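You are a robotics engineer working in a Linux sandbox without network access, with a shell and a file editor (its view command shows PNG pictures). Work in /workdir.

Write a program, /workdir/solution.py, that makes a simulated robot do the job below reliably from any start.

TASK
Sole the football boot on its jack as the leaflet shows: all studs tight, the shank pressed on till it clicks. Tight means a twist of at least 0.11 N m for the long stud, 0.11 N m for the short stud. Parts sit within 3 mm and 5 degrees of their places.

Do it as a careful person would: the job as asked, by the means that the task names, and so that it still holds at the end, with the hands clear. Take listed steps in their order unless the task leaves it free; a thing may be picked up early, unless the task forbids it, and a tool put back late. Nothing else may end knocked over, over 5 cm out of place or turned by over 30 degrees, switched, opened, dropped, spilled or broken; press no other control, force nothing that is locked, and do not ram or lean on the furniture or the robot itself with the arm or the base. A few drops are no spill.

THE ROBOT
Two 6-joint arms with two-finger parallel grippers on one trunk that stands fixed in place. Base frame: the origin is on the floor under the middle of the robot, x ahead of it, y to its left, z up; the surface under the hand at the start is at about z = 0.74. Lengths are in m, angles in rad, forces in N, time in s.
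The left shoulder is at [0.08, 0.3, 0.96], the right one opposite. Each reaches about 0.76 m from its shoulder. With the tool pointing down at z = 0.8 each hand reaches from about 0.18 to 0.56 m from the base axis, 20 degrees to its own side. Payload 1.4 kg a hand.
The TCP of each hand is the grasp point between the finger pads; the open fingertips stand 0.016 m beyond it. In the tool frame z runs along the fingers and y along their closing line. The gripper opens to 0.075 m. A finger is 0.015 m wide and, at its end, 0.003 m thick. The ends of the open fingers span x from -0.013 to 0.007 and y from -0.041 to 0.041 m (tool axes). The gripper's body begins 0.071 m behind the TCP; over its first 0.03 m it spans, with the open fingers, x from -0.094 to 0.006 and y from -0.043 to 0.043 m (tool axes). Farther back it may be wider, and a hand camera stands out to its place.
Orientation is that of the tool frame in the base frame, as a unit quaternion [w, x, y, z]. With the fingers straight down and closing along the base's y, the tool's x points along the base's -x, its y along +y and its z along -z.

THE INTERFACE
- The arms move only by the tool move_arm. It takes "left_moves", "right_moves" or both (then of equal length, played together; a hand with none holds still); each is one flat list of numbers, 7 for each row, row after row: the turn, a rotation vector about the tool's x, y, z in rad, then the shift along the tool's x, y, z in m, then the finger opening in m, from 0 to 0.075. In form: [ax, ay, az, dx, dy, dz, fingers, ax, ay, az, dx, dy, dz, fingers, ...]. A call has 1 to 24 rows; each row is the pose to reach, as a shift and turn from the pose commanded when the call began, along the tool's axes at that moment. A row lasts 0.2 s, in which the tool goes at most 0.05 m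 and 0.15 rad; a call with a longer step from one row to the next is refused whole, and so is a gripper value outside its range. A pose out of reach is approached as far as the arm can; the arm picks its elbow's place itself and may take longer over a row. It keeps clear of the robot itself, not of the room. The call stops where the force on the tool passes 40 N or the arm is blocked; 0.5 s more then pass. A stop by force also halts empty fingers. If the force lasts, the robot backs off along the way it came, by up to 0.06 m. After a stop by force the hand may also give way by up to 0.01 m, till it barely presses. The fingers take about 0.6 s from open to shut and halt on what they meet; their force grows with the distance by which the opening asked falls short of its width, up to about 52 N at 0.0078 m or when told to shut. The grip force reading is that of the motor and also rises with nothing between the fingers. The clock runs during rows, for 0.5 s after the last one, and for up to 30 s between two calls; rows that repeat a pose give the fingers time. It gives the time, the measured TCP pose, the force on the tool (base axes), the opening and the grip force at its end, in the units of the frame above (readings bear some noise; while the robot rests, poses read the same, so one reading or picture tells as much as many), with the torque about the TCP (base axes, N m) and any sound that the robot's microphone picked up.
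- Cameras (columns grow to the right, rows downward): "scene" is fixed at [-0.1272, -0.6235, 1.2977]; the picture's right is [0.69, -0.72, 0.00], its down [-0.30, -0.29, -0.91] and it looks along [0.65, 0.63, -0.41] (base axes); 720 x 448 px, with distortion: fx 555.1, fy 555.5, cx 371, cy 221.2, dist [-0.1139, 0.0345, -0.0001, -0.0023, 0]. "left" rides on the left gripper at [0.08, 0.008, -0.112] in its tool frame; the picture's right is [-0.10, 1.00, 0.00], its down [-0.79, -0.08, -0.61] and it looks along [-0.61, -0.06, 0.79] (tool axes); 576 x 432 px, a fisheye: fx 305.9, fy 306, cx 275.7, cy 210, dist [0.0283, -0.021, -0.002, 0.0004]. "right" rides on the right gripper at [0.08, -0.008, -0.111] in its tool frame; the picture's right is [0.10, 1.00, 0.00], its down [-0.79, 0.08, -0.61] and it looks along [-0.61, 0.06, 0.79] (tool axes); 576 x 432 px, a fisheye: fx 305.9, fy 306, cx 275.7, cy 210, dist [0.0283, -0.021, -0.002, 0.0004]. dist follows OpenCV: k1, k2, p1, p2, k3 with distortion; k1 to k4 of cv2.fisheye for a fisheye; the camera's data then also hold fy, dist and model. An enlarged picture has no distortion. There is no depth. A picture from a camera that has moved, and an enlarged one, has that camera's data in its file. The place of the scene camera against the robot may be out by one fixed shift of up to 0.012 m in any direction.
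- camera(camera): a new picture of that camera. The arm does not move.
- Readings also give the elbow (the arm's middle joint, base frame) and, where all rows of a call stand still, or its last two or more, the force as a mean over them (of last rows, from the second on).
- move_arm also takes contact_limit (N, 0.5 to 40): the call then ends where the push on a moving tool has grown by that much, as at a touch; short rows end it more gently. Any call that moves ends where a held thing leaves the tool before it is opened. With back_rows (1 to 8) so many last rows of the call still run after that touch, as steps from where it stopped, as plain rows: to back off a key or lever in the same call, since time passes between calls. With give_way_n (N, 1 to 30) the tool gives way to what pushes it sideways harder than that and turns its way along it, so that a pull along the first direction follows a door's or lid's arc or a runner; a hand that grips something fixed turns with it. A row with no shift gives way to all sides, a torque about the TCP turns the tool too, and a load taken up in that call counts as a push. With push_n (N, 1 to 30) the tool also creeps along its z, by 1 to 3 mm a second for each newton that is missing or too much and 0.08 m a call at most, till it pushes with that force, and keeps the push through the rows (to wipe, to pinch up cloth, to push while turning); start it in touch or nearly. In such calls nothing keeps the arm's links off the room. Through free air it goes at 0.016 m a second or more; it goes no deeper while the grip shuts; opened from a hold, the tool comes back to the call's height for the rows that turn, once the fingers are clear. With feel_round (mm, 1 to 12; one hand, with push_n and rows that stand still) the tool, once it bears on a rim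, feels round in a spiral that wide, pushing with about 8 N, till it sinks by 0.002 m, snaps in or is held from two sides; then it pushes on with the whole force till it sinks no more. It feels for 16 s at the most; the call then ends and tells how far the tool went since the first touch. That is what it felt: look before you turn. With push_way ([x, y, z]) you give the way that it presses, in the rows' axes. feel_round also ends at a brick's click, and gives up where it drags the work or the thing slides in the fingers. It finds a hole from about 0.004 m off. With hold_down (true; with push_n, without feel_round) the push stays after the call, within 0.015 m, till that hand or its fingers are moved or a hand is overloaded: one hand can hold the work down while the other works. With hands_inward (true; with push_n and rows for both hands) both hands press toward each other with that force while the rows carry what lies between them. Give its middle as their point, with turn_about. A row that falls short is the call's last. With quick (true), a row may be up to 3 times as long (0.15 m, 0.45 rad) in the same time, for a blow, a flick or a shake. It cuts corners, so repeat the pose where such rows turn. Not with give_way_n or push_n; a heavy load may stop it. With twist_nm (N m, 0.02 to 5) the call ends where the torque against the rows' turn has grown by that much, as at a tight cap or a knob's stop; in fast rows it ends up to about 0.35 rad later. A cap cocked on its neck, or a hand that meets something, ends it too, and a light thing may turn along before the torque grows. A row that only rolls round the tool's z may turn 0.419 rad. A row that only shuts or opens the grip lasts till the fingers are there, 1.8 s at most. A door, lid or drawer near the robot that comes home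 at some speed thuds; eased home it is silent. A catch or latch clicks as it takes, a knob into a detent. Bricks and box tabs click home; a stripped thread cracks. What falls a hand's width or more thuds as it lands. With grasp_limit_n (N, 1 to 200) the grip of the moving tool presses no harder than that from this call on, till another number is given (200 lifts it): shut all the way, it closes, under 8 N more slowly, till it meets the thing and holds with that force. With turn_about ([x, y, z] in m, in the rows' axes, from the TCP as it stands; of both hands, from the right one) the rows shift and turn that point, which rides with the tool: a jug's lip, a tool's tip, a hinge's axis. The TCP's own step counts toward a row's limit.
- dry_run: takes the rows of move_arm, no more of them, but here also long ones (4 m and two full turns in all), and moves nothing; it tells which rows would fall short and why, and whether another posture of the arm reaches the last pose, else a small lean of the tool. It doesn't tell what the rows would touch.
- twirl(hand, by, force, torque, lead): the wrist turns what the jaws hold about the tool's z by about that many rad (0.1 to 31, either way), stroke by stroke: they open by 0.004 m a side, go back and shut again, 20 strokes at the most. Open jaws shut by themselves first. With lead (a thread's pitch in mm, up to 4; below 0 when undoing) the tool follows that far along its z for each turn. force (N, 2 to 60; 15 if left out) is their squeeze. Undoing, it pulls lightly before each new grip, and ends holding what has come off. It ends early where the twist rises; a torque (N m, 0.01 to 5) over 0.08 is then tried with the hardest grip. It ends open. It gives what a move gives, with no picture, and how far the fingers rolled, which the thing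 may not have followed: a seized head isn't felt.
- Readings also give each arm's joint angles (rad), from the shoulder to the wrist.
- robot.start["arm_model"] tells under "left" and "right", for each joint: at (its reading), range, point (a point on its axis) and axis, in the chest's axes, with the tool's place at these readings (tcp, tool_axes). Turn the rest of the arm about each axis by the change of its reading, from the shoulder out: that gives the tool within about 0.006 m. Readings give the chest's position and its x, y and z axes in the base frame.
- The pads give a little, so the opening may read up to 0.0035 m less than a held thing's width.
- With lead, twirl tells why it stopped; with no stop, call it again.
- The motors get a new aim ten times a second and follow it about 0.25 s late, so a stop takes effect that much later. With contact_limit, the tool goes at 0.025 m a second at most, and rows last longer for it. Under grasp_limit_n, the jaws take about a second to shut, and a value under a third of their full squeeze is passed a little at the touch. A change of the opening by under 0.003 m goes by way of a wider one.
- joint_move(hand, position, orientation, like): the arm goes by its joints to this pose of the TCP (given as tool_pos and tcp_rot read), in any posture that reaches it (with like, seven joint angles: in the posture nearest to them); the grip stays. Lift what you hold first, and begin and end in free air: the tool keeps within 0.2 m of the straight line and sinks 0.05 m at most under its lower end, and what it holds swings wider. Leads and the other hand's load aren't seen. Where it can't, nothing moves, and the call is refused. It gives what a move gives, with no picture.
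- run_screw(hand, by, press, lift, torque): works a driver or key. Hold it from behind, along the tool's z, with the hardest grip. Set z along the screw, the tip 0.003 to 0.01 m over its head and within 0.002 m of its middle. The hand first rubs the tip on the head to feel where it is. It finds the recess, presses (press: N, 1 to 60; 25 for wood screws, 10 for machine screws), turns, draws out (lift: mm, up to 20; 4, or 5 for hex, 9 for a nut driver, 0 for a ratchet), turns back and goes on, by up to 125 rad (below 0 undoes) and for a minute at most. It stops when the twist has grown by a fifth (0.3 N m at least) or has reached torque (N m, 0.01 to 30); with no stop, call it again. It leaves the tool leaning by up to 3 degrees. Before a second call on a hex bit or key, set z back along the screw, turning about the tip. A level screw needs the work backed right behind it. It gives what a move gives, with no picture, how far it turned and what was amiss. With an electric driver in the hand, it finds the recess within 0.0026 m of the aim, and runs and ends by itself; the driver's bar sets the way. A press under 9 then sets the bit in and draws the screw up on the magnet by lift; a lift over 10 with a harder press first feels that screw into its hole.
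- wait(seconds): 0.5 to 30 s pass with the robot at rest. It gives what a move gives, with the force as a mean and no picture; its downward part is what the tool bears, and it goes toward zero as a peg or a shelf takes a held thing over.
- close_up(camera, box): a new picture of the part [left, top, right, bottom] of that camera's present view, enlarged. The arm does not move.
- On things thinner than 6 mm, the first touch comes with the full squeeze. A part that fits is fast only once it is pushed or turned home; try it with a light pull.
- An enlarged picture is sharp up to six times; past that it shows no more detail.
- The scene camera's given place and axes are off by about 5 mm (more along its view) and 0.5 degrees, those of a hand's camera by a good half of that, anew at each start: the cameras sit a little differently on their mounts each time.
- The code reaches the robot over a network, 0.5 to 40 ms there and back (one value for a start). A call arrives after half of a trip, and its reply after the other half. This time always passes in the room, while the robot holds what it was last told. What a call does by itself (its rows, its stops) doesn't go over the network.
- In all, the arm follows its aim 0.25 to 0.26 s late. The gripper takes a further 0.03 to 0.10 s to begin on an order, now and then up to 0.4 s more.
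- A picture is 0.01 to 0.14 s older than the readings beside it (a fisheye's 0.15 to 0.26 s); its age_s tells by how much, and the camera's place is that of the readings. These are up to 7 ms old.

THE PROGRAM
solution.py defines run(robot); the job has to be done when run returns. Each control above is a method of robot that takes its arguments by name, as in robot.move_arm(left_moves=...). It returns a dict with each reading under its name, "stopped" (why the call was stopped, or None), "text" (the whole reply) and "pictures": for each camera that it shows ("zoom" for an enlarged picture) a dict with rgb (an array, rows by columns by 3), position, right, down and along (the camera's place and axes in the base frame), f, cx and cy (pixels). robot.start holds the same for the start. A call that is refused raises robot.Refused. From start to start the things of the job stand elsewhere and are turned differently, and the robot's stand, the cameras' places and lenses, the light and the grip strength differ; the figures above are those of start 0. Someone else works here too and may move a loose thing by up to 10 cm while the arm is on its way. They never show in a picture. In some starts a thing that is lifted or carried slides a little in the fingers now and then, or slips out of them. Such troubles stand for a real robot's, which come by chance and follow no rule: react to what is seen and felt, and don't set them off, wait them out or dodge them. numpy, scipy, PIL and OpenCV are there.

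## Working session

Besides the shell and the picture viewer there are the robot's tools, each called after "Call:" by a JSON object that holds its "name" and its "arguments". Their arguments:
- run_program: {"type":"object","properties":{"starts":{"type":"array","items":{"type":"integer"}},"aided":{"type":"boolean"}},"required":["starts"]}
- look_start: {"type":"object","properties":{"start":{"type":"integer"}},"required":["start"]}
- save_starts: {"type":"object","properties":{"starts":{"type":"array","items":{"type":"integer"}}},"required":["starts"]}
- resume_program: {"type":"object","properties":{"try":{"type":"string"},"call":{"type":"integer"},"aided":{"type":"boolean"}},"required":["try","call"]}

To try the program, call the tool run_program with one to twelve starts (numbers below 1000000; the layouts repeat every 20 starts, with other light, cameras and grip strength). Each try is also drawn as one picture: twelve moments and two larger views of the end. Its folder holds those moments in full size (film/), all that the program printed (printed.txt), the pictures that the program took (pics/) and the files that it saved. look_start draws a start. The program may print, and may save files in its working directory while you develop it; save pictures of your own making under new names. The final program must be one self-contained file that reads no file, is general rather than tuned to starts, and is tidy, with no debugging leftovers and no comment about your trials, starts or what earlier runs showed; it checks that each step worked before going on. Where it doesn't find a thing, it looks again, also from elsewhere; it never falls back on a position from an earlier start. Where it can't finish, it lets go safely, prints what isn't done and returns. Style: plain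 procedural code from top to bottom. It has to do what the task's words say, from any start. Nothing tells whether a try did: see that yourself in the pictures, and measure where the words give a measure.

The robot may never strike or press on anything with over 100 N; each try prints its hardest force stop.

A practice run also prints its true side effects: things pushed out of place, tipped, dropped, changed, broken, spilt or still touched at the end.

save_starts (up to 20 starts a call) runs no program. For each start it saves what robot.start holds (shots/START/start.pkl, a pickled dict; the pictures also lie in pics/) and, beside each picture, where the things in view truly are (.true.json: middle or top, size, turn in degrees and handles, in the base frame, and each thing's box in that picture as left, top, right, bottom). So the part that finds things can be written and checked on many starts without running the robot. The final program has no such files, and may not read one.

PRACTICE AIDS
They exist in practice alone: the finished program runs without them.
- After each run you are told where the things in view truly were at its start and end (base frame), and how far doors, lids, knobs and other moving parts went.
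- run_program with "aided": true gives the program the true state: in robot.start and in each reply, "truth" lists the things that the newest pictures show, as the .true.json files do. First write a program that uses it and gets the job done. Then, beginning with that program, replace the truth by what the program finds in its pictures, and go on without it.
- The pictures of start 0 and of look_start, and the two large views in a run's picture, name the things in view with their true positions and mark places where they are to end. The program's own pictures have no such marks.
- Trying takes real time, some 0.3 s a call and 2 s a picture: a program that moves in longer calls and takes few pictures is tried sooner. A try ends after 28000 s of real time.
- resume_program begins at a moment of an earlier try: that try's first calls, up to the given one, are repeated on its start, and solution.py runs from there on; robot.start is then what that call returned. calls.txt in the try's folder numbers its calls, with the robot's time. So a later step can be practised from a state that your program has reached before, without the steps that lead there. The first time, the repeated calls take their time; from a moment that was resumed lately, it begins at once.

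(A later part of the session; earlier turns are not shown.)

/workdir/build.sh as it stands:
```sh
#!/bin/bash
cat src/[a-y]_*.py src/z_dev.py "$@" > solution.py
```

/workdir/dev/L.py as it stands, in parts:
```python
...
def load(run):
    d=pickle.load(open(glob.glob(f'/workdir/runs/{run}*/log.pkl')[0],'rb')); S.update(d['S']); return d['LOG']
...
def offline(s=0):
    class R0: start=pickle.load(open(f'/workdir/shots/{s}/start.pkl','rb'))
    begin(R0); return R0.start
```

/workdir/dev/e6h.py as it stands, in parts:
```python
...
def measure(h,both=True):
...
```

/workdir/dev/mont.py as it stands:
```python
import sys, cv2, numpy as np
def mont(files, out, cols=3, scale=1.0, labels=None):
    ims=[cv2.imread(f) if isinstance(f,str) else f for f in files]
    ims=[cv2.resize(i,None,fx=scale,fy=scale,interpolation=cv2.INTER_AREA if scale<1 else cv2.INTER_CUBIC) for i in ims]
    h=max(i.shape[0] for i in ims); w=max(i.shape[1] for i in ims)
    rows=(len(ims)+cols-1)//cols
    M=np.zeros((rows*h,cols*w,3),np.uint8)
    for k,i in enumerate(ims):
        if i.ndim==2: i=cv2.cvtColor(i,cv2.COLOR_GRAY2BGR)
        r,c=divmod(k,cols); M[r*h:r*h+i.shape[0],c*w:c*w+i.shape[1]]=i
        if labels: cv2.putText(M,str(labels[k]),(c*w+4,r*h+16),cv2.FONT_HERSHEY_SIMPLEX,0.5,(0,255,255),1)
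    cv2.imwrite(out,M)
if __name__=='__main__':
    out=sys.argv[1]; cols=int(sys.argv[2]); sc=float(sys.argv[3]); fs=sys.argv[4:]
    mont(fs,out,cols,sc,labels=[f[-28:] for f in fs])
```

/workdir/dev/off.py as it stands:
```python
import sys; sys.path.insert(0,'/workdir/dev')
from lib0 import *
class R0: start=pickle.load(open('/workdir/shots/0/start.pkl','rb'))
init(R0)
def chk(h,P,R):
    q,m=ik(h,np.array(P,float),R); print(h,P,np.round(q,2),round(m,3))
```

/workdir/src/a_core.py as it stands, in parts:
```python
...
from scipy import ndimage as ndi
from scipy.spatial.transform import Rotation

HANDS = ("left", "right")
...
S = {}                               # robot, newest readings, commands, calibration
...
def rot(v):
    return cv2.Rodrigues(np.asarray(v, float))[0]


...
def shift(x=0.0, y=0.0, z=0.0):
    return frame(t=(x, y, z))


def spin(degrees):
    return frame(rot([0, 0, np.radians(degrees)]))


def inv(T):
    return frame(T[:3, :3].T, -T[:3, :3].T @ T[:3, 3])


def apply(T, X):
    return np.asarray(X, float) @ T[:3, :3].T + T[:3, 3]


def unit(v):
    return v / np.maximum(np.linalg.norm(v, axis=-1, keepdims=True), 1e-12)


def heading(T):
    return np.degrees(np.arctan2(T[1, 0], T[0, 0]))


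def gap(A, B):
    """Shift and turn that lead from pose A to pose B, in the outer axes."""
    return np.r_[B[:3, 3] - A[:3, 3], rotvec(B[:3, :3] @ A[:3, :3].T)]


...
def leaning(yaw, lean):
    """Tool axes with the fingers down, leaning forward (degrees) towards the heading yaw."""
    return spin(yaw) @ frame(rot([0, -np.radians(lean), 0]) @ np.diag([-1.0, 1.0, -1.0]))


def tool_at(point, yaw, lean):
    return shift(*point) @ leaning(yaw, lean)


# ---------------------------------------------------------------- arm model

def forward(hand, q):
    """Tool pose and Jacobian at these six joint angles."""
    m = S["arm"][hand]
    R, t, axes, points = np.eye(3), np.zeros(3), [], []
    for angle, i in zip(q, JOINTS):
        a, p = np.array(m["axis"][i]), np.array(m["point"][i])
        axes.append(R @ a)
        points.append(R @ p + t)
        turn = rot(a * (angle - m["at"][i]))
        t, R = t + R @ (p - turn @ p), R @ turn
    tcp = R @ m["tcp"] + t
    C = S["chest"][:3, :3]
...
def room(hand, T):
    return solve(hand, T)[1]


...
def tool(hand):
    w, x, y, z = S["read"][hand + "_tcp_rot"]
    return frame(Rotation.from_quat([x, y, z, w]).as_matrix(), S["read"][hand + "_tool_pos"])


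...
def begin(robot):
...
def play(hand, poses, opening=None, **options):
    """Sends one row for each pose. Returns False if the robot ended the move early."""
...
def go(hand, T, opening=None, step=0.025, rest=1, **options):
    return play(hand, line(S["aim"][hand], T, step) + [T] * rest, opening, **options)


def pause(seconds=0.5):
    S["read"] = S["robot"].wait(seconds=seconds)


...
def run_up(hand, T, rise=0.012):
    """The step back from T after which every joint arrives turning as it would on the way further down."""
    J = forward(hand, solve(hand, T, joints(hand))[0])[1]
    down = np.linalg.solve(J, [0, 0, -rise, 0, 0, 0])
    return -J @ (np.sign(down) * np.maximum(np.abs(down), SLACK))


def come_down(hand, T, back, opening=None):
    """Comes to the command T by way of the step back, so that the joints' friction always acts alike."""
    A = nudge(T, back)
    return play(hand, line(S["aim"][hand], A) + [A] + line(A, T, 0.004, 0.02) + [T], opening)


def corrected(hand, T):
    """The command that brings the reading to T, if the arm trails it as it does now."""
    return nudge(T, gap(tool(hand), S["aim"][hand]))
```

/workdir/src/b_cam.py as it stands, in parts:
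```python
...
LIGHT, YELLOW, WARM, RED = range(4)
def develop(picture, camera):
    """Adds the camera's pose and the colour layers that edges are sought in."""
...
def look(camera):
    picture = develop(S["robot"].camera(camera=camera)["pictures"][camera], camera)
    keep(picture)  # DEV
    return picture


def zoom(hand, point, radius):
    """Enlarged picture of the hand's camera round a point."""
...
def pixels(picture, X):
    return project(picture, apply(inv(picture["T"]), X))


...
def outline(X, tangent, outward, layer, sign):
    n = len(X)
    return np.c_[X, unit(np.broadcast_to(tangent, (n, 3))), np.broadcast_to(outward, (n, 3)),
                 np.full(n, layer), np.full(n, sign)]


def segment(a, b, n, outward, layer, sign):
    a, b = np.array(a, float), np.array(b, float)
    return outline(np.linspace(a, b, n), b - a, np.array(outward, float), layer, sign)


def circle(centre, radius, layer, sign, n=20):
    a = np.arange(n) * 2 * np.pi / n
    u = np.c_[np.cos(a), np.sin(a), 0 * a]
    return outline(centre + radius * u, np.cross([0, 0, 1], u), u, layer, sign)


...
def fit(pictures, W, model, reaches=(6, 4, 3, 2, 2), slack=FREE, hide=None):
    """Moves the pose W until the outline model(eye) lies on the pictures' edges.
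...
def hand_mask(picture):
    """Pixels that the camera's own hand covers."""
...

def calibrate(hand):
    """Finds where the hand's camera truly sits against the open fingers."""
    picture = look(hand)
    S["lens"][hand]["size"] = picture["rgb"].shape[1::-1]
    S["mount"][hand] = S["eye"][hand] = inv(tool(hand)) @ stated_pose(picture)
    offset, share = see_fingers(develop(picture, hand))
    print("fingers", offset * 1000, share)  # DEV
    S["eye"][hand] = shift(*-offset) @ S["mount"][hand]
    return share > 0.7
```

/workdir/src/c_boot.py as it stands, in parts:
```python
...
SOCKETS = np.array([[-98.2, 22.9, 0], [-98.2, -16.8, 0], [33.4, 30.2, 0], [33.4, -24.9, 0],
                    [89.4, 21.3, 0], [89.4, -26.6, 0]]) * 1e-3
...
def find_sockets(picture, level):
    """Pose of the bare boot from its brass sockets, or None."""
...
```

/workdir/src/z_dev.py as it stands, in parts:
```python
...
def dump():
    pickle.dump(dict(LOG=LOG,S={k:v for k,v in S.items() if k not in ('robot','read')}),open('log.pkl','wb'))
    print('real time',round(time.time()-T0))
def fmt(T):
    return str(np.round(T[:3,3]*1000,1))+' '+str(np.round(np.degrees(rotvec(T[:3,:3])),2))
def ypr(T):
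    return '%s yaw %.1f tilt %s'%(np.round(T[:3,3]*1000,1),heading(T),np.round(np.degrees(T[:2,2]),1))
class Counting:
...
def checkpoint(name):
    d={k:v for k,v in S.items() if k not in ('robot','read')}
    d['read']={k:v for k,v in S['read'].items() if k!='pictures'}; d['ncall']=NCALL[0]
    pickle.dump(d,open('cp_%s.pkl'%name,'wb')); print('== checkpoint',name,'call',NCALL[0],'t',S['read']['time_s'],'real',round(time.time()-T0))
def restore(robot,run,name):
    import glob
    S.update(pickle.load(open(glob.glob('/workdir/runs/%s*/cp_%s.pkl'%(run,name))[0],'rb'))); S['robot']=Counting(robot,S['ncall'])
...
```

Call:
{"name": "resume_program", "arguments": {"try": "010_start0", "call": 65}}

```text
start 0: the program ran to its end; ended at 73 s after 38 calls; force stops 0; side effects: fb stud0 is still touched; picture: runs/012_start0/film.png
truly, at the start (base frame, m): sole plate middle [0.556, 0.372, 0.761], turned 24.0 degrees; long stud middle [0.414, -0.147, 0.76], turned -93.0 degrees; long stud middle [0.461, -0.2, 0.76], turned -93.0 degrees; short stud middle [0.417, -0.097, 0.758], turned -93.0 degrees; short stud middle [0.411, -0.197, 0.758], turned -93.0 degrees; short stud middle [0.467, -0.1, 0.758], turned -93.0 degrees; short stud middle [0.464, -0.15, 0.758], turned -93.0 degrees; shank middle [0.595, -0.109, 0.744], turned -58.0 degrees; stud holder middle [0.439, -0.149, 0.747], turned -93.0 degrees; plate rest middle [0.552, 0.373, 0.747], turned 24.0 degrees; football boot middle [0.538, 0.087, 0.833], turned -90.0 degrees; leaflet middle [0.788, -0.168, 0.873], turned -91.0 degrees
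truly, at the end (base frame, m): sole plate middle [0.556, 0.372, 0.761], turned 24.0 degrees; long stud middle [0.51, -0.002, 0.914], turned -123.0 degrees; long stud middle [0.461, -0.199, 0.76], turned -93.0 degrees; short stud middle [0.415, -0.097, 0.758], turned -93.0 degrees; short stud middle [0.411, -0.197, 0.758], turned -92.0 degrees; short stud middle [0.465, -0.1, 0.758], turned -93.0 degrees; short stud middle [0.463, -0.15, 0.758], turned -92.0 degrees; shank middle [0.595, -0.109, 0.744], turned -58.0 degrees; football boot middle [0.538, 0.087, 0.833], turned -90.0 degrees; stud holder middle [0.438, -0.149, 0.747], turned -92.0 degrees; leaflet middle [0.788, -0.168, 0.873], turned -91.0 degrees; plate rest middle [0.552, 0.373, 0.747], turned 24.0 degrees
t=61.1 err [ 1.1 -0.6  5.8] lag [ 4 11 -1  2 10  6] F [0.2, 0.4, 1.9] T [0.0, 0.05, 0.04] w 0.016 51.7
  boot [538.3  85.7 897.9] yaw -88.3 tilt [0.7 1.8] 0.77 | by G [ 0.8 -0.6  5.7] | stud [ 0.1 -0.1  5.6] yaw 159.4 tilt [-0.3 -0.4] 0.68 tip [ 0.1 -0.1 -0.4]
r t=63.8 err [ 1.4 -0.5  5.5] lag [ 5 11 -5  8 11  1] F [0.6, 0.9, 0.6] T [0.01, -0.01, 0.02] w 0.016 51.7
  boot [538.   85.4 898. ] yaw -88.3 tilt [0.7 1.8] 0.73 | by G [0.3 0.  5.2] | stud [-0.2  0.3  5.1] yaw 159.1 tilt [ 0.2 -0.6] 0.62 tip [-0.2  0.3 -0.9]
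r t=64.8 err [ 1.1 -0.6  5.2] lag [ 6 11 -4  5 13  2] F [0.3, -0.2, 0.1] T [-0.03, 0.02, 0.0] w 0.016 52.4
  boot [537.9  85.8 898.1] yaw -88.3 tilt [0.8 1.8] 0.74 | by G [ 0.7 -0.3  2.8] | stud [-0.1 -0.   2.7] yaw 159.2 tilt [ 0.1 -0.4] 0.68 tip [-0.1  0.  -3.3]
r t=65.8 err [ 0.9 -0.5  5. ] lag [  5  13 -10  11  10   1] F [0.9, -0.3, 0.8] T [0.0, 0.04, -0.02] w 0.016 51.8
  boot [537.9  85.6 897.9] yaw -88.3 tilt [0.8 1.9] 0.72 | by G [ 0.4 -0.4  0.7] | stud [-0.1 -0.1  0.6] yaw 159.1 tilt [ 0.1 -0.3] 0.7 tip [-0.1 -0.  -5.4]
r t=66.8 err [ 1.2 -0.3  6.9] lag [ 5 12 -1  3 13  1] F [-0.9, -0.2, 2.3] T [-0.04, 0.09, 0.01] w 0.016 52.3
  boot [537.8  85.6 897.9] yaw -88.2 tilt [0.8 1.9] 0.73 | by G [ 0.2 -0.2  0.6] | stud [-0.3  0.1  0.5] yaw 159.1 tilt [ 0.2 -0.4] 0.69 tip [-0.3  0.2 -5.5]
== checkpoint in call 91 t 66.8 real 61
r t=68.4 err [ 1.4 -0.5  6.1] lag [ 5 10  3  0 10  2] F [2.0, -1.0, 2.3] T [-0.01, 0.06, 0.02] w 0.016 51.7
  boot [539.1  84.9 895.9] yaw -88.8 tilt [0.7 2.5] 0.66 | by G [-0.3 -0.2  0.7] | stud [-1.4  0.6  0.3] yaw 139.7 tilt [0.8 0.2] 0.61 tip [-1.5  0.6 -5.7]
r t=70.0 err [ 0.8 -1.9  6.5] lag [  5   8  11 -17   6   7] F [0.8, -0.2, 2.0] T [-0.04, 0.03, 0.0] w 0.016 51.8
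  boot [538.9  84.3 895.4] yaw -88.6 tilt [0.9 3. ] 0.77 | by G [ 0.  -0.6  0.9] | stud [-1.1  0.5  0.5] yaw 119.7 tilt [ 0.8 -0.2] 0.57 tip [-1.2  0.6 -5.5]
r t=71.7 err [-0.8 -2.9  7.3] lag [  2  17   0 -13  -5   4] F [-2.8, -2.7, 1.2] T [0.02, -0.01, -0.03] w 0.016 52.2
  boot [538.6  83.2 895.7] yaw -88.4 tilt [1.6 3.2] 0.77 | by G [-0.3 -1.4  0.7] | stud [-1.   0.8  0.5] yaw 99.1 tilt [ 0.3 -1.6] 0.62 tip [-1.   0.9 -5.5]
r t=73.2 err [-2.3 -3.7  9. ] lag [  0  25 -10 -10  -4  18] F [-3.5, -2.5, 1.6] T [0.0, 0.0, 0.03] w 0.016 52.2
  boot [538.3  82.  897.1] yaw -88.6 tilt [2.1 3.5] 0.83 | by G [-0.4 -0.9  0.4] | stud [-0.7  1.   0.3] yaw 80.1 tilt [-0.3 -1.5] 0.74 tip [-0.7  1.1 -5.7]
== checkpoint turned call 103 t 73.2 real 89
real time 89
```

```bash
cd /workdir && head -9 runs/012_start0/printed.txt; cat > dev/e8.py <<'EOF'
def run(robot):
    restore(robot,'012','turned'); h='right'
    K=S['W']@shift(*SOCKETS[5]); A=S['aim'][h]
    def arc(a,b,n): return [K@spin(x)@inv(K)@A for x in np.linspace(a,b,n+1)[1:]]
    for k in range(7):
        play(h,[A]*2,0.034)
        play(h,[shift(z=.003)@T for T in arc(0,80,12)])
        B=arc(0,80,1)
        play(h,B*2,0.0)
        for j in range(4): play(h,arc(80-20*j,60-20*j,3))
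        measure(h)
    dump()
EOF
./build.sh dev/e6h.py dev/e8.py
```

```text
  boot [540.3  83.4 898.7] yaw -88.9 tilt [0.6 1.4] 0.69 | by G [1.3 2.  9.6] | stud [0.5 2.  9.4] yaw 160.0 tilt [-1.4 -0.7] 0.76 tip [0.6 2.1 3.4]
r t=53.3 err [ 1.9 -1.   6.1] lag [ 4  9  5 -3  4  9] F [1.6, -0.1, 1.6] T [-0.01, 0.01, 0.03] w 0.016 52.1
  boot [537.8  86.1 897.5] yaw -88.4 tilt [0.7 1.9] 0.83 | by G [5.5 3.2 6.3] | stud [4.2 3.5 5.8] yaw 159.4 tilt [-0.4 -0.9] 0.65 tip [ 4.2  3.6 -0.2]
r t=55.9 err [ 1.7 -0.9  5.8] lag [5 9 2 0 9 4] F [0.5, -0.1, 1.2] T [-0.01, 0.03, 0.03] w 0.016 51.9
  boot [538.8  86.  897.6] yaw -88.6 tilt [0.5 2. ] 0.74 | by G [ 1.  -1.4  5.7] | stud [-0.2 -0.8  5.6] yaw 159.6 tilt [-0.1  0.1] 0.72 tip [-0.1 -0.8 -0.4]
r t=58.5 err [ 1.3 -0.6  5.9] lag [ 5 10  0  1  9  3] F [-2.3, -1.7, -0.6] T [0.01, -0.01, 0.02] w 0.016 51.3
  boot [538.   85.8 897.7] yaw -88.2 tilt [0.7 1.8] 0.74 | by G [ 0.5 -0.8  5.9] | stud [-0.5 -0.5  5.6] yaw 159.2 tilt [-0.2 -0.2] 0.72 tip [-0.5 -0.5 -0.4]
r t=61.1 err [ 1.1 -0.6  5.8] lag [ 4 11 -1  2 10  6] F [0.2, 0.4, 1.9] T [0.0, 0.05, 0.04] w 0.016 51.7
  boot [538.3  85.7 897.9] yaw -88.3 tilt [0.7 1.8] 0.77 | by G [ 0.8 -0.6  5.7] | stud [ 0.1 -0.1  5.6] yaw 159.4 tilt [-0.3 -0.4] 0.68 tip [ 0.1 -0.1 -0.4]
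```

Call:
{"name": "resume_program", "arguments": {"try": "012_start0", "call": 103}}

```text
start 0: the program ran to its end; ended at 141 s after 63 calls; force stops 0; side effects: fb stud0 is still touched; picture: runs/013_start0/film.png
truly, at the start (base frame, m): sole plate middle [0.556, 0.372, 0.761], turned 24.0 degrees; long stud middle [0.414, -0.147, 0.76], turned -93.0 degrees; long stud middle [0.461, -0.2, 0.76], turned -93.0 degrees; short stud middle [0.417, -0.097, 0.758], turned -93.0 degrees; short stud middle [0.411, -0.197, 0.758], turned -93.0 degrees; short stud middle [0.467, -0.1, 0.758], turned -93.0 degrees; short stud middle [0.464, -0.15, 0.758], turned -93.0 degrees; shank middle [0.595, -0.109, 0.744], turned -58.0 degrees; stud holder middle [0.439, -0.149, 0.747], turned -93.0 degrees; plate rest middle [0.552, 0.373, 0.747], turned 24.0 degrees; football boot middle [0.538, 0.087, 0.833], turned -90.0 degrees; leaflet middle [0.788, -0.168, 0.873], turned -91.0 degrees
truly, at the end (base frame, m): sole plate middle [0.556, 0.372, 0.761], turned 24.0 degrees; long stud middle [0.508, -0.002, 0.915], turned 84.0 degrees; long stud middle [0.461, -0.199, 0.76], turned -93.0 degrees; short stud middle [0.415, -0.097, 0.758], turned -93.0 degrees; short stud middle [0.411, -0.197, 0.758], turned -92.0 degrees; short stud middle [0.465, -0.1, 0.758], turned -93.0 degrees; short stud middle [0.463, -0.15, 0.758], turned -92.0 degrees; shank middle [0.595, -0.109, 0.744], turned -58.0 degrees; football boot middle [0.537, 0.086, 0.833], turned -91.0 degrees; stud holder middle [0.438, -0.149, 0.747], turned -92.0 degrees; leaflet middle [0.788, -0.168, 0.873], turned -91.0 degrees; plate rest middle [0.552, 0.373, 0.747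], turned 24.0 degrees
 7  6 -7 16  1] F [1.2, 0.5, 3.4] T [-0.01, 0.12, 0.04] w 0.0162 52.1
r t=119.2 err [-0.8 -2.   5. ] lag [  5  10   6 -18  10   9] F [-1.8, -2.3, 2.5] T [0.02, 0.0, 0.04] w 0.0162 52.3
r t=120.3 err [-3.1 -2.4  5.9] lag [  2  22 -13  -7   8  13] F [-6.0, -4.5, -0.5] T [0.04, -0.05, 0.04] w 0.0162 51.8
r t=121.4 err [-3.3 -4.   7.5] lag [  3  27 -15 -10   6  15] F [-6.6, -7.1, 0.8] T [0.06, 0.03, 0.05] w 0.0162 52.2
  boot [543.1  80.8 896.3] yaw -91.0 tilt [1.8 3.4] 0.8 | by G [-0.3 -3.1 -0.2] | stud [-1.1  0.1 -0.6] yaw 82.5 tilt [ 0.5 -0.9] 0.21 tip [-1.2  0.2 -6.6]
r t=122.7 err [-0.9 -1.7  4.5] lag [ 3 13 -5 -4  6  9] F [0.1, 0.0, 0.8] T [-0.04, 0.01, 0.02] w 0.0344 0.1
r t=125.7 err [-0.2 -0.5  1.9] lag [ -1  13 -18  15  -6  -2] F [-1.0, 0.0, 0.3] T [0.0, -0.04, -0.06] w 0.0344 0.2
r t=126.6 err [ 2.5 -0.6  5.7] lag [ 2  7  6  0 -3  0] F [-2.2, 0.0, 0.4] T [0.02, -0.03, -0.02] w 0.0157 52.0
r t=127.7 err [ 1.5 -1.1  5. ] lag [  5   4  12 -12   9   4] F [1.0, 0.8, 1.1] T [-0.03, 0.05, 0.04] w 0.0158 51.5
r t=128.8 err [-0.  -2.6  5.5] lag [  7  12   2 -12  10   4] F [-0.6, -0.4, 2.5] T [0.01, 0.0, 0.05] w 0.0158 51.8
r t=129.9 err [-2.6 -3.2  6.8] lag [  3  25 -14  -6   6   7] F [2.8, 2.0, 1.9] T [-0.08, 0.09, 0.05] w 0.0158 52.2
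r t=131.1 err [-3.8 -3.5  8.4] lag [  1  25  -9 -17   4  13] F [1.1, 0.7, 1.6] T [0.0, 0.08, 0.09] w 0.0158 52.0
  boot [538.9  81.9 897.6] yaw -89.6 tilt [1.8 3.3] 0.85 | by G [-0.4 -1.5 -0.4] | stud [-0.9  0.5  0.7] yaw 81.1 tilt [-1.7 -0.7] 0.51 tip [-0.8  0.6 -5.3]
r t=132.4 err [-2.3 -3.3  4.5] lag [  2  14  -4 -14   3   9] F [-1.6, -1.3, 0.3] T [-0.05, 0.08, 0.01] w 0.0337 0.0
r t=135.5 err [ 0.6 -1.2  2.9] lag [ 3  9 -7  5  1 -1] F [-7.0, -2.7, -1.1] T [-0.02, -0.05, -0.03] w 0.0337 0.0
r t=136.4 err [ 2.7 -0.5  6.5] lag [ 2  9  6  1 -5 -1] F [-2.7, -1.3, -0.2] T [0.01, -0.03, 0.03] w 0.0162 51.5
r t=137.5 err [ 1.6 -1.1  6.3] lag [  8   6  11 -11  16   4] F [4.3, 1.3, 3.9] T [-0.04, 0.12, 0.0] w 0.0162 52.2
r t=138.6 err [-0.3 -2.4  5.9] lag [  5  10   8 -19   6   4] F [-5.3, -4.4, 0.6] T [0.02, -0.05, 0.01] w 0.0162 52.0
r t=139.8 err [-2.1 -3.5  7.6] lag [  4  21  -5 -15   7  11] F [-0.1, -0.6, 1.2] T [0.04, 0.01, 0.06] w 0.0162 52.4
r t=140.9 err [-4.  -4.3  8.8] lag [  1  28 -12 -16   3  18] F [-5.0, -5.5, 1.1] T [0.07, -0.01, 0.05] w 0.0162 52.1
  boot [541.3  80.1 897.2] yaw -91.3 tilt [1.8 3.4] 0.83 | by G [-0.5 -1.7  0.3] | stud [-1.  -0.3  0.8] yaw 82.9 tilt [-1.3 -0.9] 0.52 tip [-0.9 -0.2 -5.2]
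real time 197
```

```bash
cd /workdir && cat dev/g2.py | head -90; python3 - <<'EOF'
import pickle,numpy as np
np.set_printoptions(suppress=True,linewidth=200)
d=pickle.load(open('/workdir/dev/plate.pkl','rb'))
print(np.round(np.array(d['C'])*1000,1).tolist()); print(np.round(np.array(d['H'])*1000,1).tolist(), np.shape(d['O']))
EOF
```

```text
from off import *
exec(open('/workdir/dev/vis0.py').read())
from scipy.interpolate import CubicSpline
L=pickle.load(open('/workdir/runs/005_start0/log.pkl','rb'))['LOG']
W=T4(rv([0,0,np.radians(24)]),[.556,.372,.758])
groups=[[0,1,2],[3,4,5],[6,7,8]]
px=lambda u,v:np.array([-.17+u*.0003,.07-v*.0003])
init=[{0:(247,151),1:(248,284),2:(697,124),3:(693,309),4:(889,152),5:(887,313)},
 {0:(240,153),1:(246,288),2:(686,110),3:(689,299),5:(879,298)},
 {0:(245,155),1:(244,289),2:(695,146),3:(689,331),4:(888,182),5:(882,345)}]
H=np.array([[-.096,.025],[-.096,-.015],[.036,.032],[.036,-.024],[.093,.023],[.093,-.025]])
Ts=[]
for g,ini in zip(groups,init):
    p=L[g[0]]['pic']; T=inv(camT(p))@W
    idx=list(ini); uv=projc(p,app(T,[np.r_[px(*ini[k]),0] for k in idx]))
    s=least_squares(lambda x:(projc(p,app(T@exp6(x),np.c_[H[idx],np.zeros(len(idx))]))-uv).ravel(),np.zeros(6))
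    Ts.append(T@exp6(s.x))
def yel(rgb):
    f=rgb.astype(np.float32); return np.minimum(f[...,0],f[...,1])-f[...,2]
def lum(rgb):
    f=rgb.astype(np.float32); return f[...,0]+f[...,1]
# outline init
p=L[6]['pic']; im=rectify(p,Ts[2],(-.17,.17),(-.07,.07),.0003); m=yel(im)>55
im=rectify(L[3]['pic'],Ts[1],(-.17,.17),(-.07,.07),.0003); m|=yel(im)>55
m=ndi.binary_fill_holes(ndi.binary_closing(m,iterations=6))
c=max(cv2.findContours(m.astype(np.uint8),0,1)[0],key=len)[:,0].astype(float); c=ndi.gaussian_filter1d(c,6,axis=0,mode='wrap')
c=np.array([px(*u) for u in c]); 
if cv2.contourArea(c.astype(np.float32),True)<0: c=c[::-1]
c=np.roll(c,-np.argmin(c[:,0]),0)
s=np.r_[0,np.cumsum(np.linalg.norm(np.diff(np.r_[c,c[:1]],axis=0),axis=1))]; NC=48
C0=np.c_[[np.interp(np.arange(NC)/NC*s[-1],s[:-1],c[:,k]) for k in (0,1)]].T
def spl(C): return CubicSpline(np.arange(NC+1),np.r_[C,C[:1]],bc_type='periodic')
d=spl(C0)(np.arange(NC),1); N0=np.c_[d[:,1],-d[:,0]]/np.linalg.norm(d,axis=1)[:,None]
tt=np.arange(0,NC,.1); an=np.arange(0,2*np.pi,2*np.pi/40)
def model(x):
    Hh=x[:12].reshape(6,2); r=x[12]; C=C0+N0*x[13:13+NC,None]; sp=spl(C)
    X=[sp(tt)]; d=sp(tt,1); N=[np.c_[d[:,1],-d[:,0]]/np.linalg.norm(d,axis=1)[:,None]]; K=[np.zeros(len(tt))]
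    u=np.c_[np.cos(an),np.sin(an)]
    for h in Hh: X.append(h+r*u); N.append(-u); K.append(np.ones(len(an)))
    X=np.vstack(X);N=np.vstack(N)
    return np.c_[X,np.zeros(len(X))],np.c_[N,np.zeros(len(N))],np.concatenate(K)
x=np.r_[H.ravel(),.0067,np.zeros(NC)]; ns=len(x)
for it,rng in enumerate([.002,.0015,.001,.0007,.0007]):
    X,N,K=model(x); obs=[]
    for gi,g in enumerate(groups):
        T=Ts[gi]; cam=inv(T)[:3,3]
        for i in g:
            p=L[i]['pic']; Y=ndi.gaussian_filter(yel(p['rgb']),.6); Lm=ndi.gaussian_filter(lum(p['rgb']),.6)
            o=np.linspace(-rng,rng,41)
            uv=projc(p,app(T,(X[:,None]+N[:,None]*o[None,:,None]).reshape(-1,3))).reshape(len(X),len(o),2)
            h,w=Y.shape; ok=((uv>2)&(uv<[w-3,h-3])).all((1,2))
            prof=np.where(K[:,None]==0,samp(Lm,uv)*0+samp(Y,uv),samp(Y,uv))
            gr=-np.gradient(ndi.gaussian_filter1d(prof,1.5,axis=1),axis=1); j=gr.argmax(1)
            away=((cam-X)*N).sum(1)/np.linalg.norm(cam-X,axis=1)
            ok&=(j>1)&(j<39)&(samp(Y,uv)[:,0]>60)&(prof[:,0]-prof[:,-1]>15)&((away<0.03)|(K==1))
            k=np.where(ok)[0]; u=uv[k,j[k]]
            a=projc(p,app(T,X[k])); b=projc(p,app(T,X[k]+1e-4*np.c_[-N[k,1],N[k,0],N[k,2]])); t=b-a; n=np.c_[t[:,1],-t[:,0]]/np.linalg.norm(t,axis=1)[:,None]
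            obs.append((gi,p,k,u,n,np.where((K[k]==1)&(away[k]>0.03),0.5,1)))
    def res(z):
        X,N,K=model(z[:ns]); r=[]
        for gi,p,k,u,n,w in obs: r.append(w*((projc(p,app(Ts[gi]@exp6(z[ns+6*gi:ns+6*gi+6]),X[k]))-u)*n).sum(1))
        O=X[K==0]; Hh=z[:12].reshape(6,2)
        r.append(1e5*np.array([O[:,0].max()-.14,O[:,0].min()+.14,Hh[0,0]-Hh[1,0]+Hh[2,0]-Hh[3,0]+Hh[4,0]-Hh[5,0],O[:,1].max()+O[:,1].min()])*.3)
        r.append(np.diff(z[13:ns])*100)
        return np.concatenate(r)
    s=least_squares(res,np.r_[x,np.zeros(18)],loss='soft_l1',f_scale=.4,x_scale=1e-3,max_nfev=15)
    x=s.x[:ns]; Ts=[Ts[g]@exp6(s.x[ns+6*g:ns+6*g+6]) for g in range(3)]
    print(np.median(np.abs(s.fun)),np.round(x[:13]*1000,2))
X,N,K=model(x); O=X[K==0]; print(O.min(0),O.max(0))
pickle.dump(dict(H=x[:12].reshape(6,2),C=C0+N0*x[13:13+NC,None],O=O,Ts=Ts),open('plate.pkl','wb'))
for g,T in zip(groups,Ts):
    E=W@inv(T)@inv(camT(L[g[0]]['pic'])); Ct=W@inv(T); Cr=camT(L[g[0]]['pic']); print(np.round((Ct[:3,3]-Cr[:3,3])*1000,1),np.round(np.degrees(logR(Ct[:3,:3]@Cr[:3,:3].T)),2))
ims=[]
for gi,i in [(0,1),(1,4),(2,7)]:
    im=rectify(L[i]['pic'],Ts[gi],(-.15,.15),(-.055,.055),0.0002)[:,:,::-1].copy()
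    for q in X: cv2.circle(im,(int((q[0]+.15)/.0002),int((.055-q[1])/.0002)),1,(255,0,0),-1)
    ims.append(im)
from mont import mont
mont(ims,'/workdir/dev/m1.png',1)
[[-140.0, 3.9], [-136.4, -10.3], [-126.1, -20.5], [-113.0, -25.5], [-99.5, -27.7], [-86.0, -28.0], [-72.5, -26.8], [-59.1, -25.1], [-46.0, -22.4], [-32.9, -20.3], [-20.1, -20.8], [-7.6, -24.3], [4.3, -29.8], [16.2, -36.0], [29.1, -40.9], [42.6, -43.3], [56.1, -44.5], [69.4, -45.8], [83.1, -45.6], [96.5, -43.7], [109.7, -41.2], [122.5, -36.5], [133.4, -28.7], [139.2, -17.5], [139.5, -6.1], [135.4, 4.6], [128.5, 14.3], [119.0, 22.2], [108.0, 28.9], [96.1, 34.3], [83.8, 39.2], [71.4, 42.3], [58.6, 43.9], [45.1, 45.1], [32.2, 46.0], [19.3, 44.5], [6.2, 42.1], [-7.0, 39.5], [-20.4, 37.7], [-33.8, 36.1], [-47.3, 35.0], [-60.8, 35.2], [-74.2, 35.3], [-87.5, 35.4], [-100.7, 35.0], [-113.7, 32.3], [-126.4, 27.8], [-136.2, 17.9]]
[[-98.4, 23.6], [-98.5, -16.1], [33.2, 29.4], [33.3, -25.6], [89.4, 20.0], [89.5, -27.9]] (480, 3)
```

```bash
cd /workdir && python3 - <<'EOF'
import pickle,numpy as np
d=pickle.load(open('/workdir/dev/plate.pkl','rb'))
C=np.array(d['C'])*1000; C[:,1]+=0.0107*C[:,0]+0.37
txt=', '.join('(%.1f, %.1f)'%tuple(c) for c in C)
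import textwrap
txt='\n'.join(textwrap.wrap(txt.replace(', ',',_').replace('),_','), '),100,initial_indent='    ',subsequent_indent='    ')).replace('_',' ')
open('src/d_plate.py','w').write('''

PLATE_EDGE = np.array([
%s]) * 1e-3
THICK, HOLE = 0.005, 0.0065
STRIPES = [(0.055, -0.034, 0.033), (0.062, -0.034, 0.033), (0.069, -0.034, 0.032), (0.1123, -0.03, 0.017), (0.1194, -0.028, 0.012)]
PEGS = np.array([[-50.4, 8.5, 0], [-8.4, 8.5, 0]]) * 1e-3


def ring(corners, n):
    """Points and outward directions along a smooth closed curve through these corners."""
    k = np.arange(len(corners) + 1)
    curve = CubicSpline(k, np.c_[corners, 0 * k[1:]][k %% len(corners)], bc_type="periodic")
    at = np.arange(n) * len(corners) / n
    return curve(at), unit(np.cross(curve(at, 1), [0, 0, 1]))


def slab(X, out, thickness, eye, layer, sign):
    """Outline of a flat thing: its upper edge, or the lower one where the side faces the eye."""
    facing = ((eye - X) * out).sum(1) > 0
    return outline(X - np.outer(facing, [0, 0, thickness]), np.cross([0, 0, 1], out), out, layer, sign)


PLATE_RING = ring(PLATE_EDGE, 160)


def plate_outline(eye):
    parts = [slab(*PLATE_RING, THICK, eye, YELLOW, -1)]
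    for x, low, high in STRIPES:
        parts += [segment((x + s * 0.00115, low, 0), (x + s * 0.00115, high, 0), 8, (s, 0, 0), LIGHT, 1) for s in (-1, 1)]
    return np.vstack(parts + [circle(c, HOLE, LIGHT, 1, 16) for c in SOCKETS])


def is_yellow(rgb):
    r, g, b = np.moveaxis(rgb.astype(float), -1, 0)
    return (np.minimum(r, g) - b > 0.4 * r + 4) & (g > 0.72 * r)


def find_plate(picture, level):
    """Pose of the plate near this height, or None."""
    W, score = find_shape(picture, is_yellow, PLATE_RING[0], level, 0.004)
    if score < 0.3:
        return None
    W, share, _ = fit([picture], W, plate_outline, (14, 10, 7, 5, 3, 2, 2), hide=hand_mask)
    print(" plate", ypr(W), round(score, 2), round(share, 2))  # DEV
    return W if share > 0.5 else None
'''%txt)
s=open('src/a_core.py').read()
s=s.replace("from scipy.spatial","from scipy.interpolate import CubicSpline\nfrom scipy.spatial")
s=s.replace('''def tool_at(point, yaw, lean):
    return shift(*point) @ leaning(yaw, lean)
''','''def tool_at(point, yaw, lean):
    return shift(*point) @ leaning(yaw, lean)


CORNER = np.array([0.006, 0, 0.0157])     # the lowest point of the leaning fingers, in the tool's axes
CAMERA = np.array([0.08, 0, -0.1115])


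def corner_at(point, yaw, lean):
    return tool_at(point, yaw, lean) @ shift(*-CORNER)


def viewing(point, yaw, elevation, distance):
    """Tool pose whose camera sees the point from this side and height, clear of the fingers."""
    away = spin(yaw)[:3, :3] @ rot([0, np.radians(elevation), 0]) @ [-distance, 0, 0]
    return tool_at(np.asarray(point) + away, yaw, 74 - elevation) @ shift(*-CAMERA)
''')
open('src/a_core.py','w').write(s)
s=open('src/b_cam.py').read()
s=s.replace('''def calibrate(hand):''','''def plan_view(picture, level, centre, half, step):
    """The picture as seen from above on a level square: colours, which of them are known, and their places."""
    grid = np.arange(-half, half, step)
    X = np.dstack([*np.meshgrid(centre[0] + grid, centre[1] + grid), np.full((len(grid),) * 2, level)])
    u, v = cv2.split(pixels(picture, X).astype(np.float32))
    clear = (hand_mask(picture) == 0) & (picture["rgb"].max(2) > 3)
    known = cv2.remap(clear.astype(np.uint8), u, v, cv2.INTER_NEAREST) > 0
    known &= apply(inv(picture["T"]), X)[..., 2] > 0.02
    return cv2.remap(picture["rgb"], u, v, cv2.INTER_LINEAR), known, X


def find_shape(picture, coloured, polygon, level, step, centre=None, half=0.4):
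    """Level pose at which a flat shape best covers its colour, and a score of up to 1."""
    if centre is None:
        centre = apply(picture["T"], [0, 0, 0.15])
    rgb, known, X = plan_view(picture, level, centre, half, step)
    evidence = (np.where(coloured(rgb), 1, -1) * known).astype(np.float32)
    n = int(np.linalg.norm(polygon, axis=1).max() / step) + 5
    best = (-1, np.eye(4))
    for yaw in range(0, 360, 4):
        inside = np.zeros((2 * n + 1, 2 * n + 1), np.float32)
        cv2.fillPoly(inside, [np.round(16 * (apply(spin(yaw), polygon)[:, :2] / step + n)).astype(np.int32)], 1, shift=4)
        border = cv2.dilate(inside, cv2.getStructuringElement(cv2.MORPH_ELLIPSE, (9, 9))) - inside
        scores = cv2.filter2D(evidence, -1, inside / inside.sum() - border / border.sum(), borderType=cv2.BORDER_CONSTANT)
        _, score, _, (column, row) = cv2.minMaxLoc(scores)
        if score / 2 > best[0]:
            best = (score / 2, shift(*X[row, column]) @ spin(yaw))
    return best[1], best[0]


def calibrate(hand):''')
open('src/b_cam.py','w').write(s)
EOF
cat > dev/a7.py <<'EOF'
exec(open('/workdir/dev/L.py').read())
import json
for s in range(20):
    st=offline(s); S['eye']={}; p=develop(st['pictures']['left'],'left'); p['tool']=tool('left'); p['width']=.075
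    tr=[t for t in json.load(open(f'shots/{s}/pics/000_scene.true.json'))['things']+json.load(open(f'shots/{s}/pics/000_left.true.json'))['things']]
    g=lambda n:[t for t in tr if t['name']==n][0]
    t=time.time(); print(s,g('sole plate')['centre'],g('sole plate')['yaw'],end=''); W=find_plate(p,.759); 
    if W is None: print('  NONE')
print(time.time()-t)
offline(0)
B=shift(.538,.087,.908)@spin(-90)
for lean in (15,20,25,30,35,40,45):
    print(lean,[round(room('left',B@shift(z=z)@corner_at((-.033,.008,-.004),4.6,lean)),2) for z in (0,.03,.06)],[round(room('left',B@shift(z=z)@corner_at((-.029,.008,.002),90,lean)),2) for z in (0,.03)],[round(room('right',B@shift(z=z)@corner_at((-.029,.008,.002),90,lean+15)),2) for z in (0,.03)])
for yaw in (30,45,60,75):
  for el in (30,40,50):
    print(yaw,el,[(round(room('right',viewing(B[:3,3],yaw,el,d)),2),np.round(viewing(B[:3,3],yaw,el,d)[:3,3],2).tolist()) for d in (.25,.3)])
EOF
python3 dev/a7.py
```

```text
0 [0.556, 0.372, 0.761] 24.0 plate [559.1 378.  763.2] yaw 24.2 tilt [-1.  -1.3] 0.44 0.98
1 [0.463, 0.355, 0.761] 0.0 plate [454.  359.5 754.7] yaw 0.1 tilt [ 4.  -0.5] 0.69 0.99
2 [0.423, 0.385, 0.761] -29.0 plate [420.8 379.2 756.8] yaw -27.4 tilt [-0.5  2.1] 0.75 0.92
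3 [0.421, 0.362, 0.761] -30.0 plate [417.6 364.5 766.9] yaw -32.2 tilt [ 1.2 -1.5] 0.77 0.93
4 [0.598, 0.353, 0.761] -11.0 plate [604.6 357.7 764. ] yaw -9.2 tilt [-3.2  2.4] 0.42 0.87
5 [0.529, 0.346, 0.761] 13.0 plate [536.7 341.8 762.3] yaw 10.5 tilt [-2.7  1.3] 0.63 0.98
6 [0.586, 0.422, 0.761] -8.0 plate [579.3 431.2 763.2] yaw -6.3 tilt [ 0.9 -1.6] 0.37 0.99
7 [0.554, 0.419, 0.761] 7.0 plate [567.2 434.6 718.5] yaw -175.8 tilt [-7.3  2.2] 0.41 0.27
  NONE
8 [0.659, 0.344, 0.761] -14.0 plate [524.9 385.8 750.9] yaw -5.2 tilt [-1.  -2.8] 0.33 0.17
  NONE
9 [0.616, 0.42, 0.761] -9.0  NONE
10 [0.592, 0.406, 0.761] -31.0 plate [587.8 410.  757. ] yaw -27.4 tilt [-0.7  1.7] 0.41 0.91
11 [0.453, 0.35, 0.761] 15.0 plate [452.5 352.2 757.5] yaw 18.6 tilt [-0.3  0.6] 0.69 0.99
12 [0.645, 0.351, 0.761] -23.0  NONE
13 [0.525, 0.382, 0.761] 9.0 plate [527.3 384.9 759.2] yaw 8.7 tilt [-0.6  1.2] 0.54 0.99
14 [0.468, 0.334, 0.761] -12.0 plate [471.1 333.  762.9] yaw -13.0 tilt [-1.6 -0.9] 0.83 0.97
15 [0.444, 0.403, 0.761] -16.0 plate [445.4 412.1 765. ] yaw -12.4 tilt [-2.  -1.9] 0.67 0.98
16 [0.527, 0.366, 0.761] -20.0 plate [523.9 367.5 756.2] yaw -19.5 tilt [2.1 0.8] 0.71 0.97
17 [0.444, 0.378, 0.761] 9.0 plate [443.6 377.9 757.8] yaw 11.6 tilt [-1.4  1.5] 0.66 0.96
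18 [0.501, 0.406, 0.761] 25.0 plate [496.4 414.8 760.3] yaw 26.7 tilt [ 0.3 -1.5] 0.56 0.93
19 [0.446, 0.407, 0.761] -10.0 plate [443.3 404.8 759.6] yaw -10.4 tilt [-0.4  0.9] 0.68 0.95
0.24404692649841309
15 [np.float64(-0.12), np.float64(-0.15), np.float64(-0.16)] [np.float64(-0.11), np.float64(-0.16)] [np.float64(-0.38), np.float64(-0.39)]
20 [np.float64(-0.06), np.float64(-0.13), np.float64(-0.15)] [np.float64(0.28), np.float64(-0.06)] [np.float64(-0.36), np.float64(-0.37)]
25 [np.float64(0.04), np.float64(-0.08), np.float64(-0.14)] [np.float64(0.53), np.float64(0.39)] [np.float64(-0.34), np.float64(-0.35)]
30 [np.float64(0.19), np.float64(-0.03), np.float64(-0.12)] [np.float64(0.72), np.float64(0.59)] [np.float64(-0.25), np.float64(-0.33)]
35 [np.float64(0.29), np.float64(0.12), np.float64(-0.06)] [np.float64(0.88), np.float64(0.77)] [np.float64(-0.08), np.float64(-0.11)]
40 [np.float64(0.37), np.float64(0.23), np.float64(-0.01)] [np.float64(1.05), np.float64(0.93)] [np.float64(0.3), np.float64(0.02)]
45 [np.float64(0.45), np.float64(0.32), np.float64(0.15)] [np.float64(1.21), np.float64(1.1)] [np.float64(0.54), np.float64(0.42)]
30 30 [(np.float64(0.85), [0.47, 0.05, 1.01]), (np.float64(0.84), [0.43, 0.02, 1.03])]
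30 40 [(np.float64(-0.09), [0.48, 0.06, 1.02]), (np.float64(0.2), [0.45, 0.04, 1.05])]
30 50 [(np.float64(-0.3), [0.5, 0.07, 1.03]), (np.float64(-0.26), [0.47, 0.05, 1.07])]
45 30 [(np.float64(0.87), [0.48, 0.03, 1.01]), (np.float64(0.86), [0.45, -0.0, 1.03])]
45 40 [(np.float64(-0.07), [0.49, 0.04, 1.02]), (np.float64(0.24), [0.47, 0.02, 1.05])]
45 50 [(np.float64(-0.3), [0.51, 0.06, 1.03]), (np.float64(-0.26), [0.49, 0.03, 1.07])]
60 30 [(np.float64(0.73), [0.5, 0.02, 1.01]), (np.float64(0.73), [0.48, -0.02, 1.03])]
60 40 [(np.float64(-0.18), [0.51, 0.03, 1.02]), (np.float64(-0.1), [0.49, -0.0, 1.05])]
60 50 [(np.float64(-0.31), [0.52, 0.05, 1.03]), (np.float64(-0.28), [0.5, 0.02, 1.07])]
75 30 [(np.float64(0.34), [0.52, 0.01, 1.01]), (np.float64(0.42), [0.51, -0.03, 1.03])]
75 40 [(np.float64(-0.23), [0.52, 0.03, 1.02]), (np.float64(-0.19), [0.51, -0.01, 1.05])]
75 50 [(np.float64(-0.32), [0.53, 0.05, 1.03]), (np.float64(-0.3), [0.52, 0.02, 1.07])]
```

```bash
cd /workdir && cat >> src/a_core.py <<'EOF'


def steer(hand, target, within, tries=5, opening=None):
    """Looks and corrects until the tool stands at target(), the pose that a new picture calls for."""
    back = None
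    for attempt in range(tries + 1):
        T = target()
        if T is None:
            return False
        miss = gap(tool(hand), T)
        print("   miss", np.round(miss * 1000, 1))  # DEV
        if back is not None and np.linalg.norm(miss[:3]) < within and np.linalg.norm(miss[3:]) < 12 * within:
            return True
        if back is None:
            back = run_up(hand, T)
        if attempt < tries:
            come_down(hand, corrected(hand, T), back, opening)
    return np.linalg.norm(miss[:3]) < 2 * within
EOF
cat > dev/e9.py <<'EOF'
def run(robot):
    robot=Counting(robot); begin(robot); pause()
    for h in HANDS: calibrate(h)
    B0=np.array([.538,.087,.908])
    S['tag']='boot'
    go('right',tool_at((.40,-.2,1.0),20,30)); go('right',viewing(B0,50,33,.29))
    Wb=find_sockets(look('right'),.905); print('boot',ypr(Wb))
    Wb,sh,cov=fit([zoom('right',Wb[:3,3],.13)],Wb,socket_outline,hide=hand_mask); print('boot',ypr(Wb),sh,np.sqrt(np.diag(cov))*1000)
    S['tag']='plate'
    go('left',viewing((.54,.38,.76),5,55,.3))
    Wp=[find_plate(look('left'),.759)]; zoom('left',Wp[0][:3,3],.15)
    for yaw,el,d in ((-35,50,.24),(60,50,.24)):
        go('left',viewing(Wp[0][:3,3],yaw,el,d)); W=find_plate(look('left'),.759); zoom('left',W[:3,3],.15)
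    grip=corner_at((-.033,.008,-.004),4.6,40)
    def at_plate(z):
        p=look('left'); Wp[0],sh,cov=fit([p],Wp[0],plate_outline,(10,7,5,3,2,2),hide=hand_mask); print(' plate',ypr(Wp[0]),round(sh,2),np.round(np.sqrt(np.diag(cov))*1000,2))
        return Wp[0]@shift(z=z)@grip
    go('left',Wp[0]@shift(z=.05)@grip); Wp[0]=find_plate(look('left'),.759)
    steer('left',lambda:at_plate(.012),.003)
    steer('left',lambda:at_plate(0),.0008)
    zoom('left',apply(Wp[0],[-.033,.008,0]),.05)
    play('left',[S['aim']['left']]*2,0.0)
    go('left',shift(z=.04)@S['aim']['left'],step=.008)
    G0=inv(grip); p=look('left'); W,sh,cov=fit([p],tool('left')@G0,plate_outline,hide=hand_mask); G=inv(tool('left'))@W; print('held',fmt(inv(G0)@G),sh)
    S['G']=G; S['Wb']=Wb
    checkpoint('plateheld')
    over=Wb@shift(z=.04)@inv(G); over=shift(*over[:3,3])@leaning(heading(Wb)+4.6,40)
    up=S['aim']['left'].copy(); up[2,3]=over[2,3]+.01
    go('left',up); go('left',over)
    Wp[0]=find_plate(look('right'),Wb[2,3]+.04)
    def over_boot(z):
        W=Wp[0]@inv(G)@inv(S['last'])@tool('left')@G
        p=zoom('right',Wb[:3,3],.15); Wp[0],sh,cov=fit([p],W,plate_outline,(10,7,5,3,2,2),hide=hand_mask); S['last']=tool('left')
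        print(' over',fmt(inv(Wb)@Wp[0]),round(sh,2),np.round(np.sqrt(np.diag(cov))*1000,2))
        return tool('left')@G@inv(Wp[0])@Wb@shift(z=z)@inv(G)
    S['last']=tool('left')
    steer('left',lambda:over_boot(.010),.0008)
    look('left')
    S['Wp']=Wp[0]
    checkpoint('platehover')
    for k in range(4):
        go('left',shift(z=-.003)@S['aim']['left']); over_boot(0)
    play('left',[S['aim']['left']]*3,0.075)
    go('left',shift(z=.03)@S['aim']['left'],step=.01)
    S['last']=tool('left'); over_boot(0)
    S['tag']='onboot'
    for yaw,el,d in ((-60,35,.25),(-20,40,.22),(10,35,.22)):
        go('left',viewing(B0,yaw,el,d)); W=find_plate(look('left'),.908)
        for x in (-.08,0,.08): zoom('left',apply(W,[x,0,0]),.06)
    go('left',tool_at((.40,.28,.98),-20,35))
    for yaw,el,d in ((70,33,.22),(35,35,.22)):
        go('right',viewing(B0+[0,-.03,0],yaw,el,d)); W=find_plate(look('right'),.9)
        for x in (-.08,0,.08): zoom('right',apply(W,[x,0,0]),.06)
    checkpoint('plateon')
    dump()
EOF
./build.sh dev/e9.py
```

```text
(no output)
```

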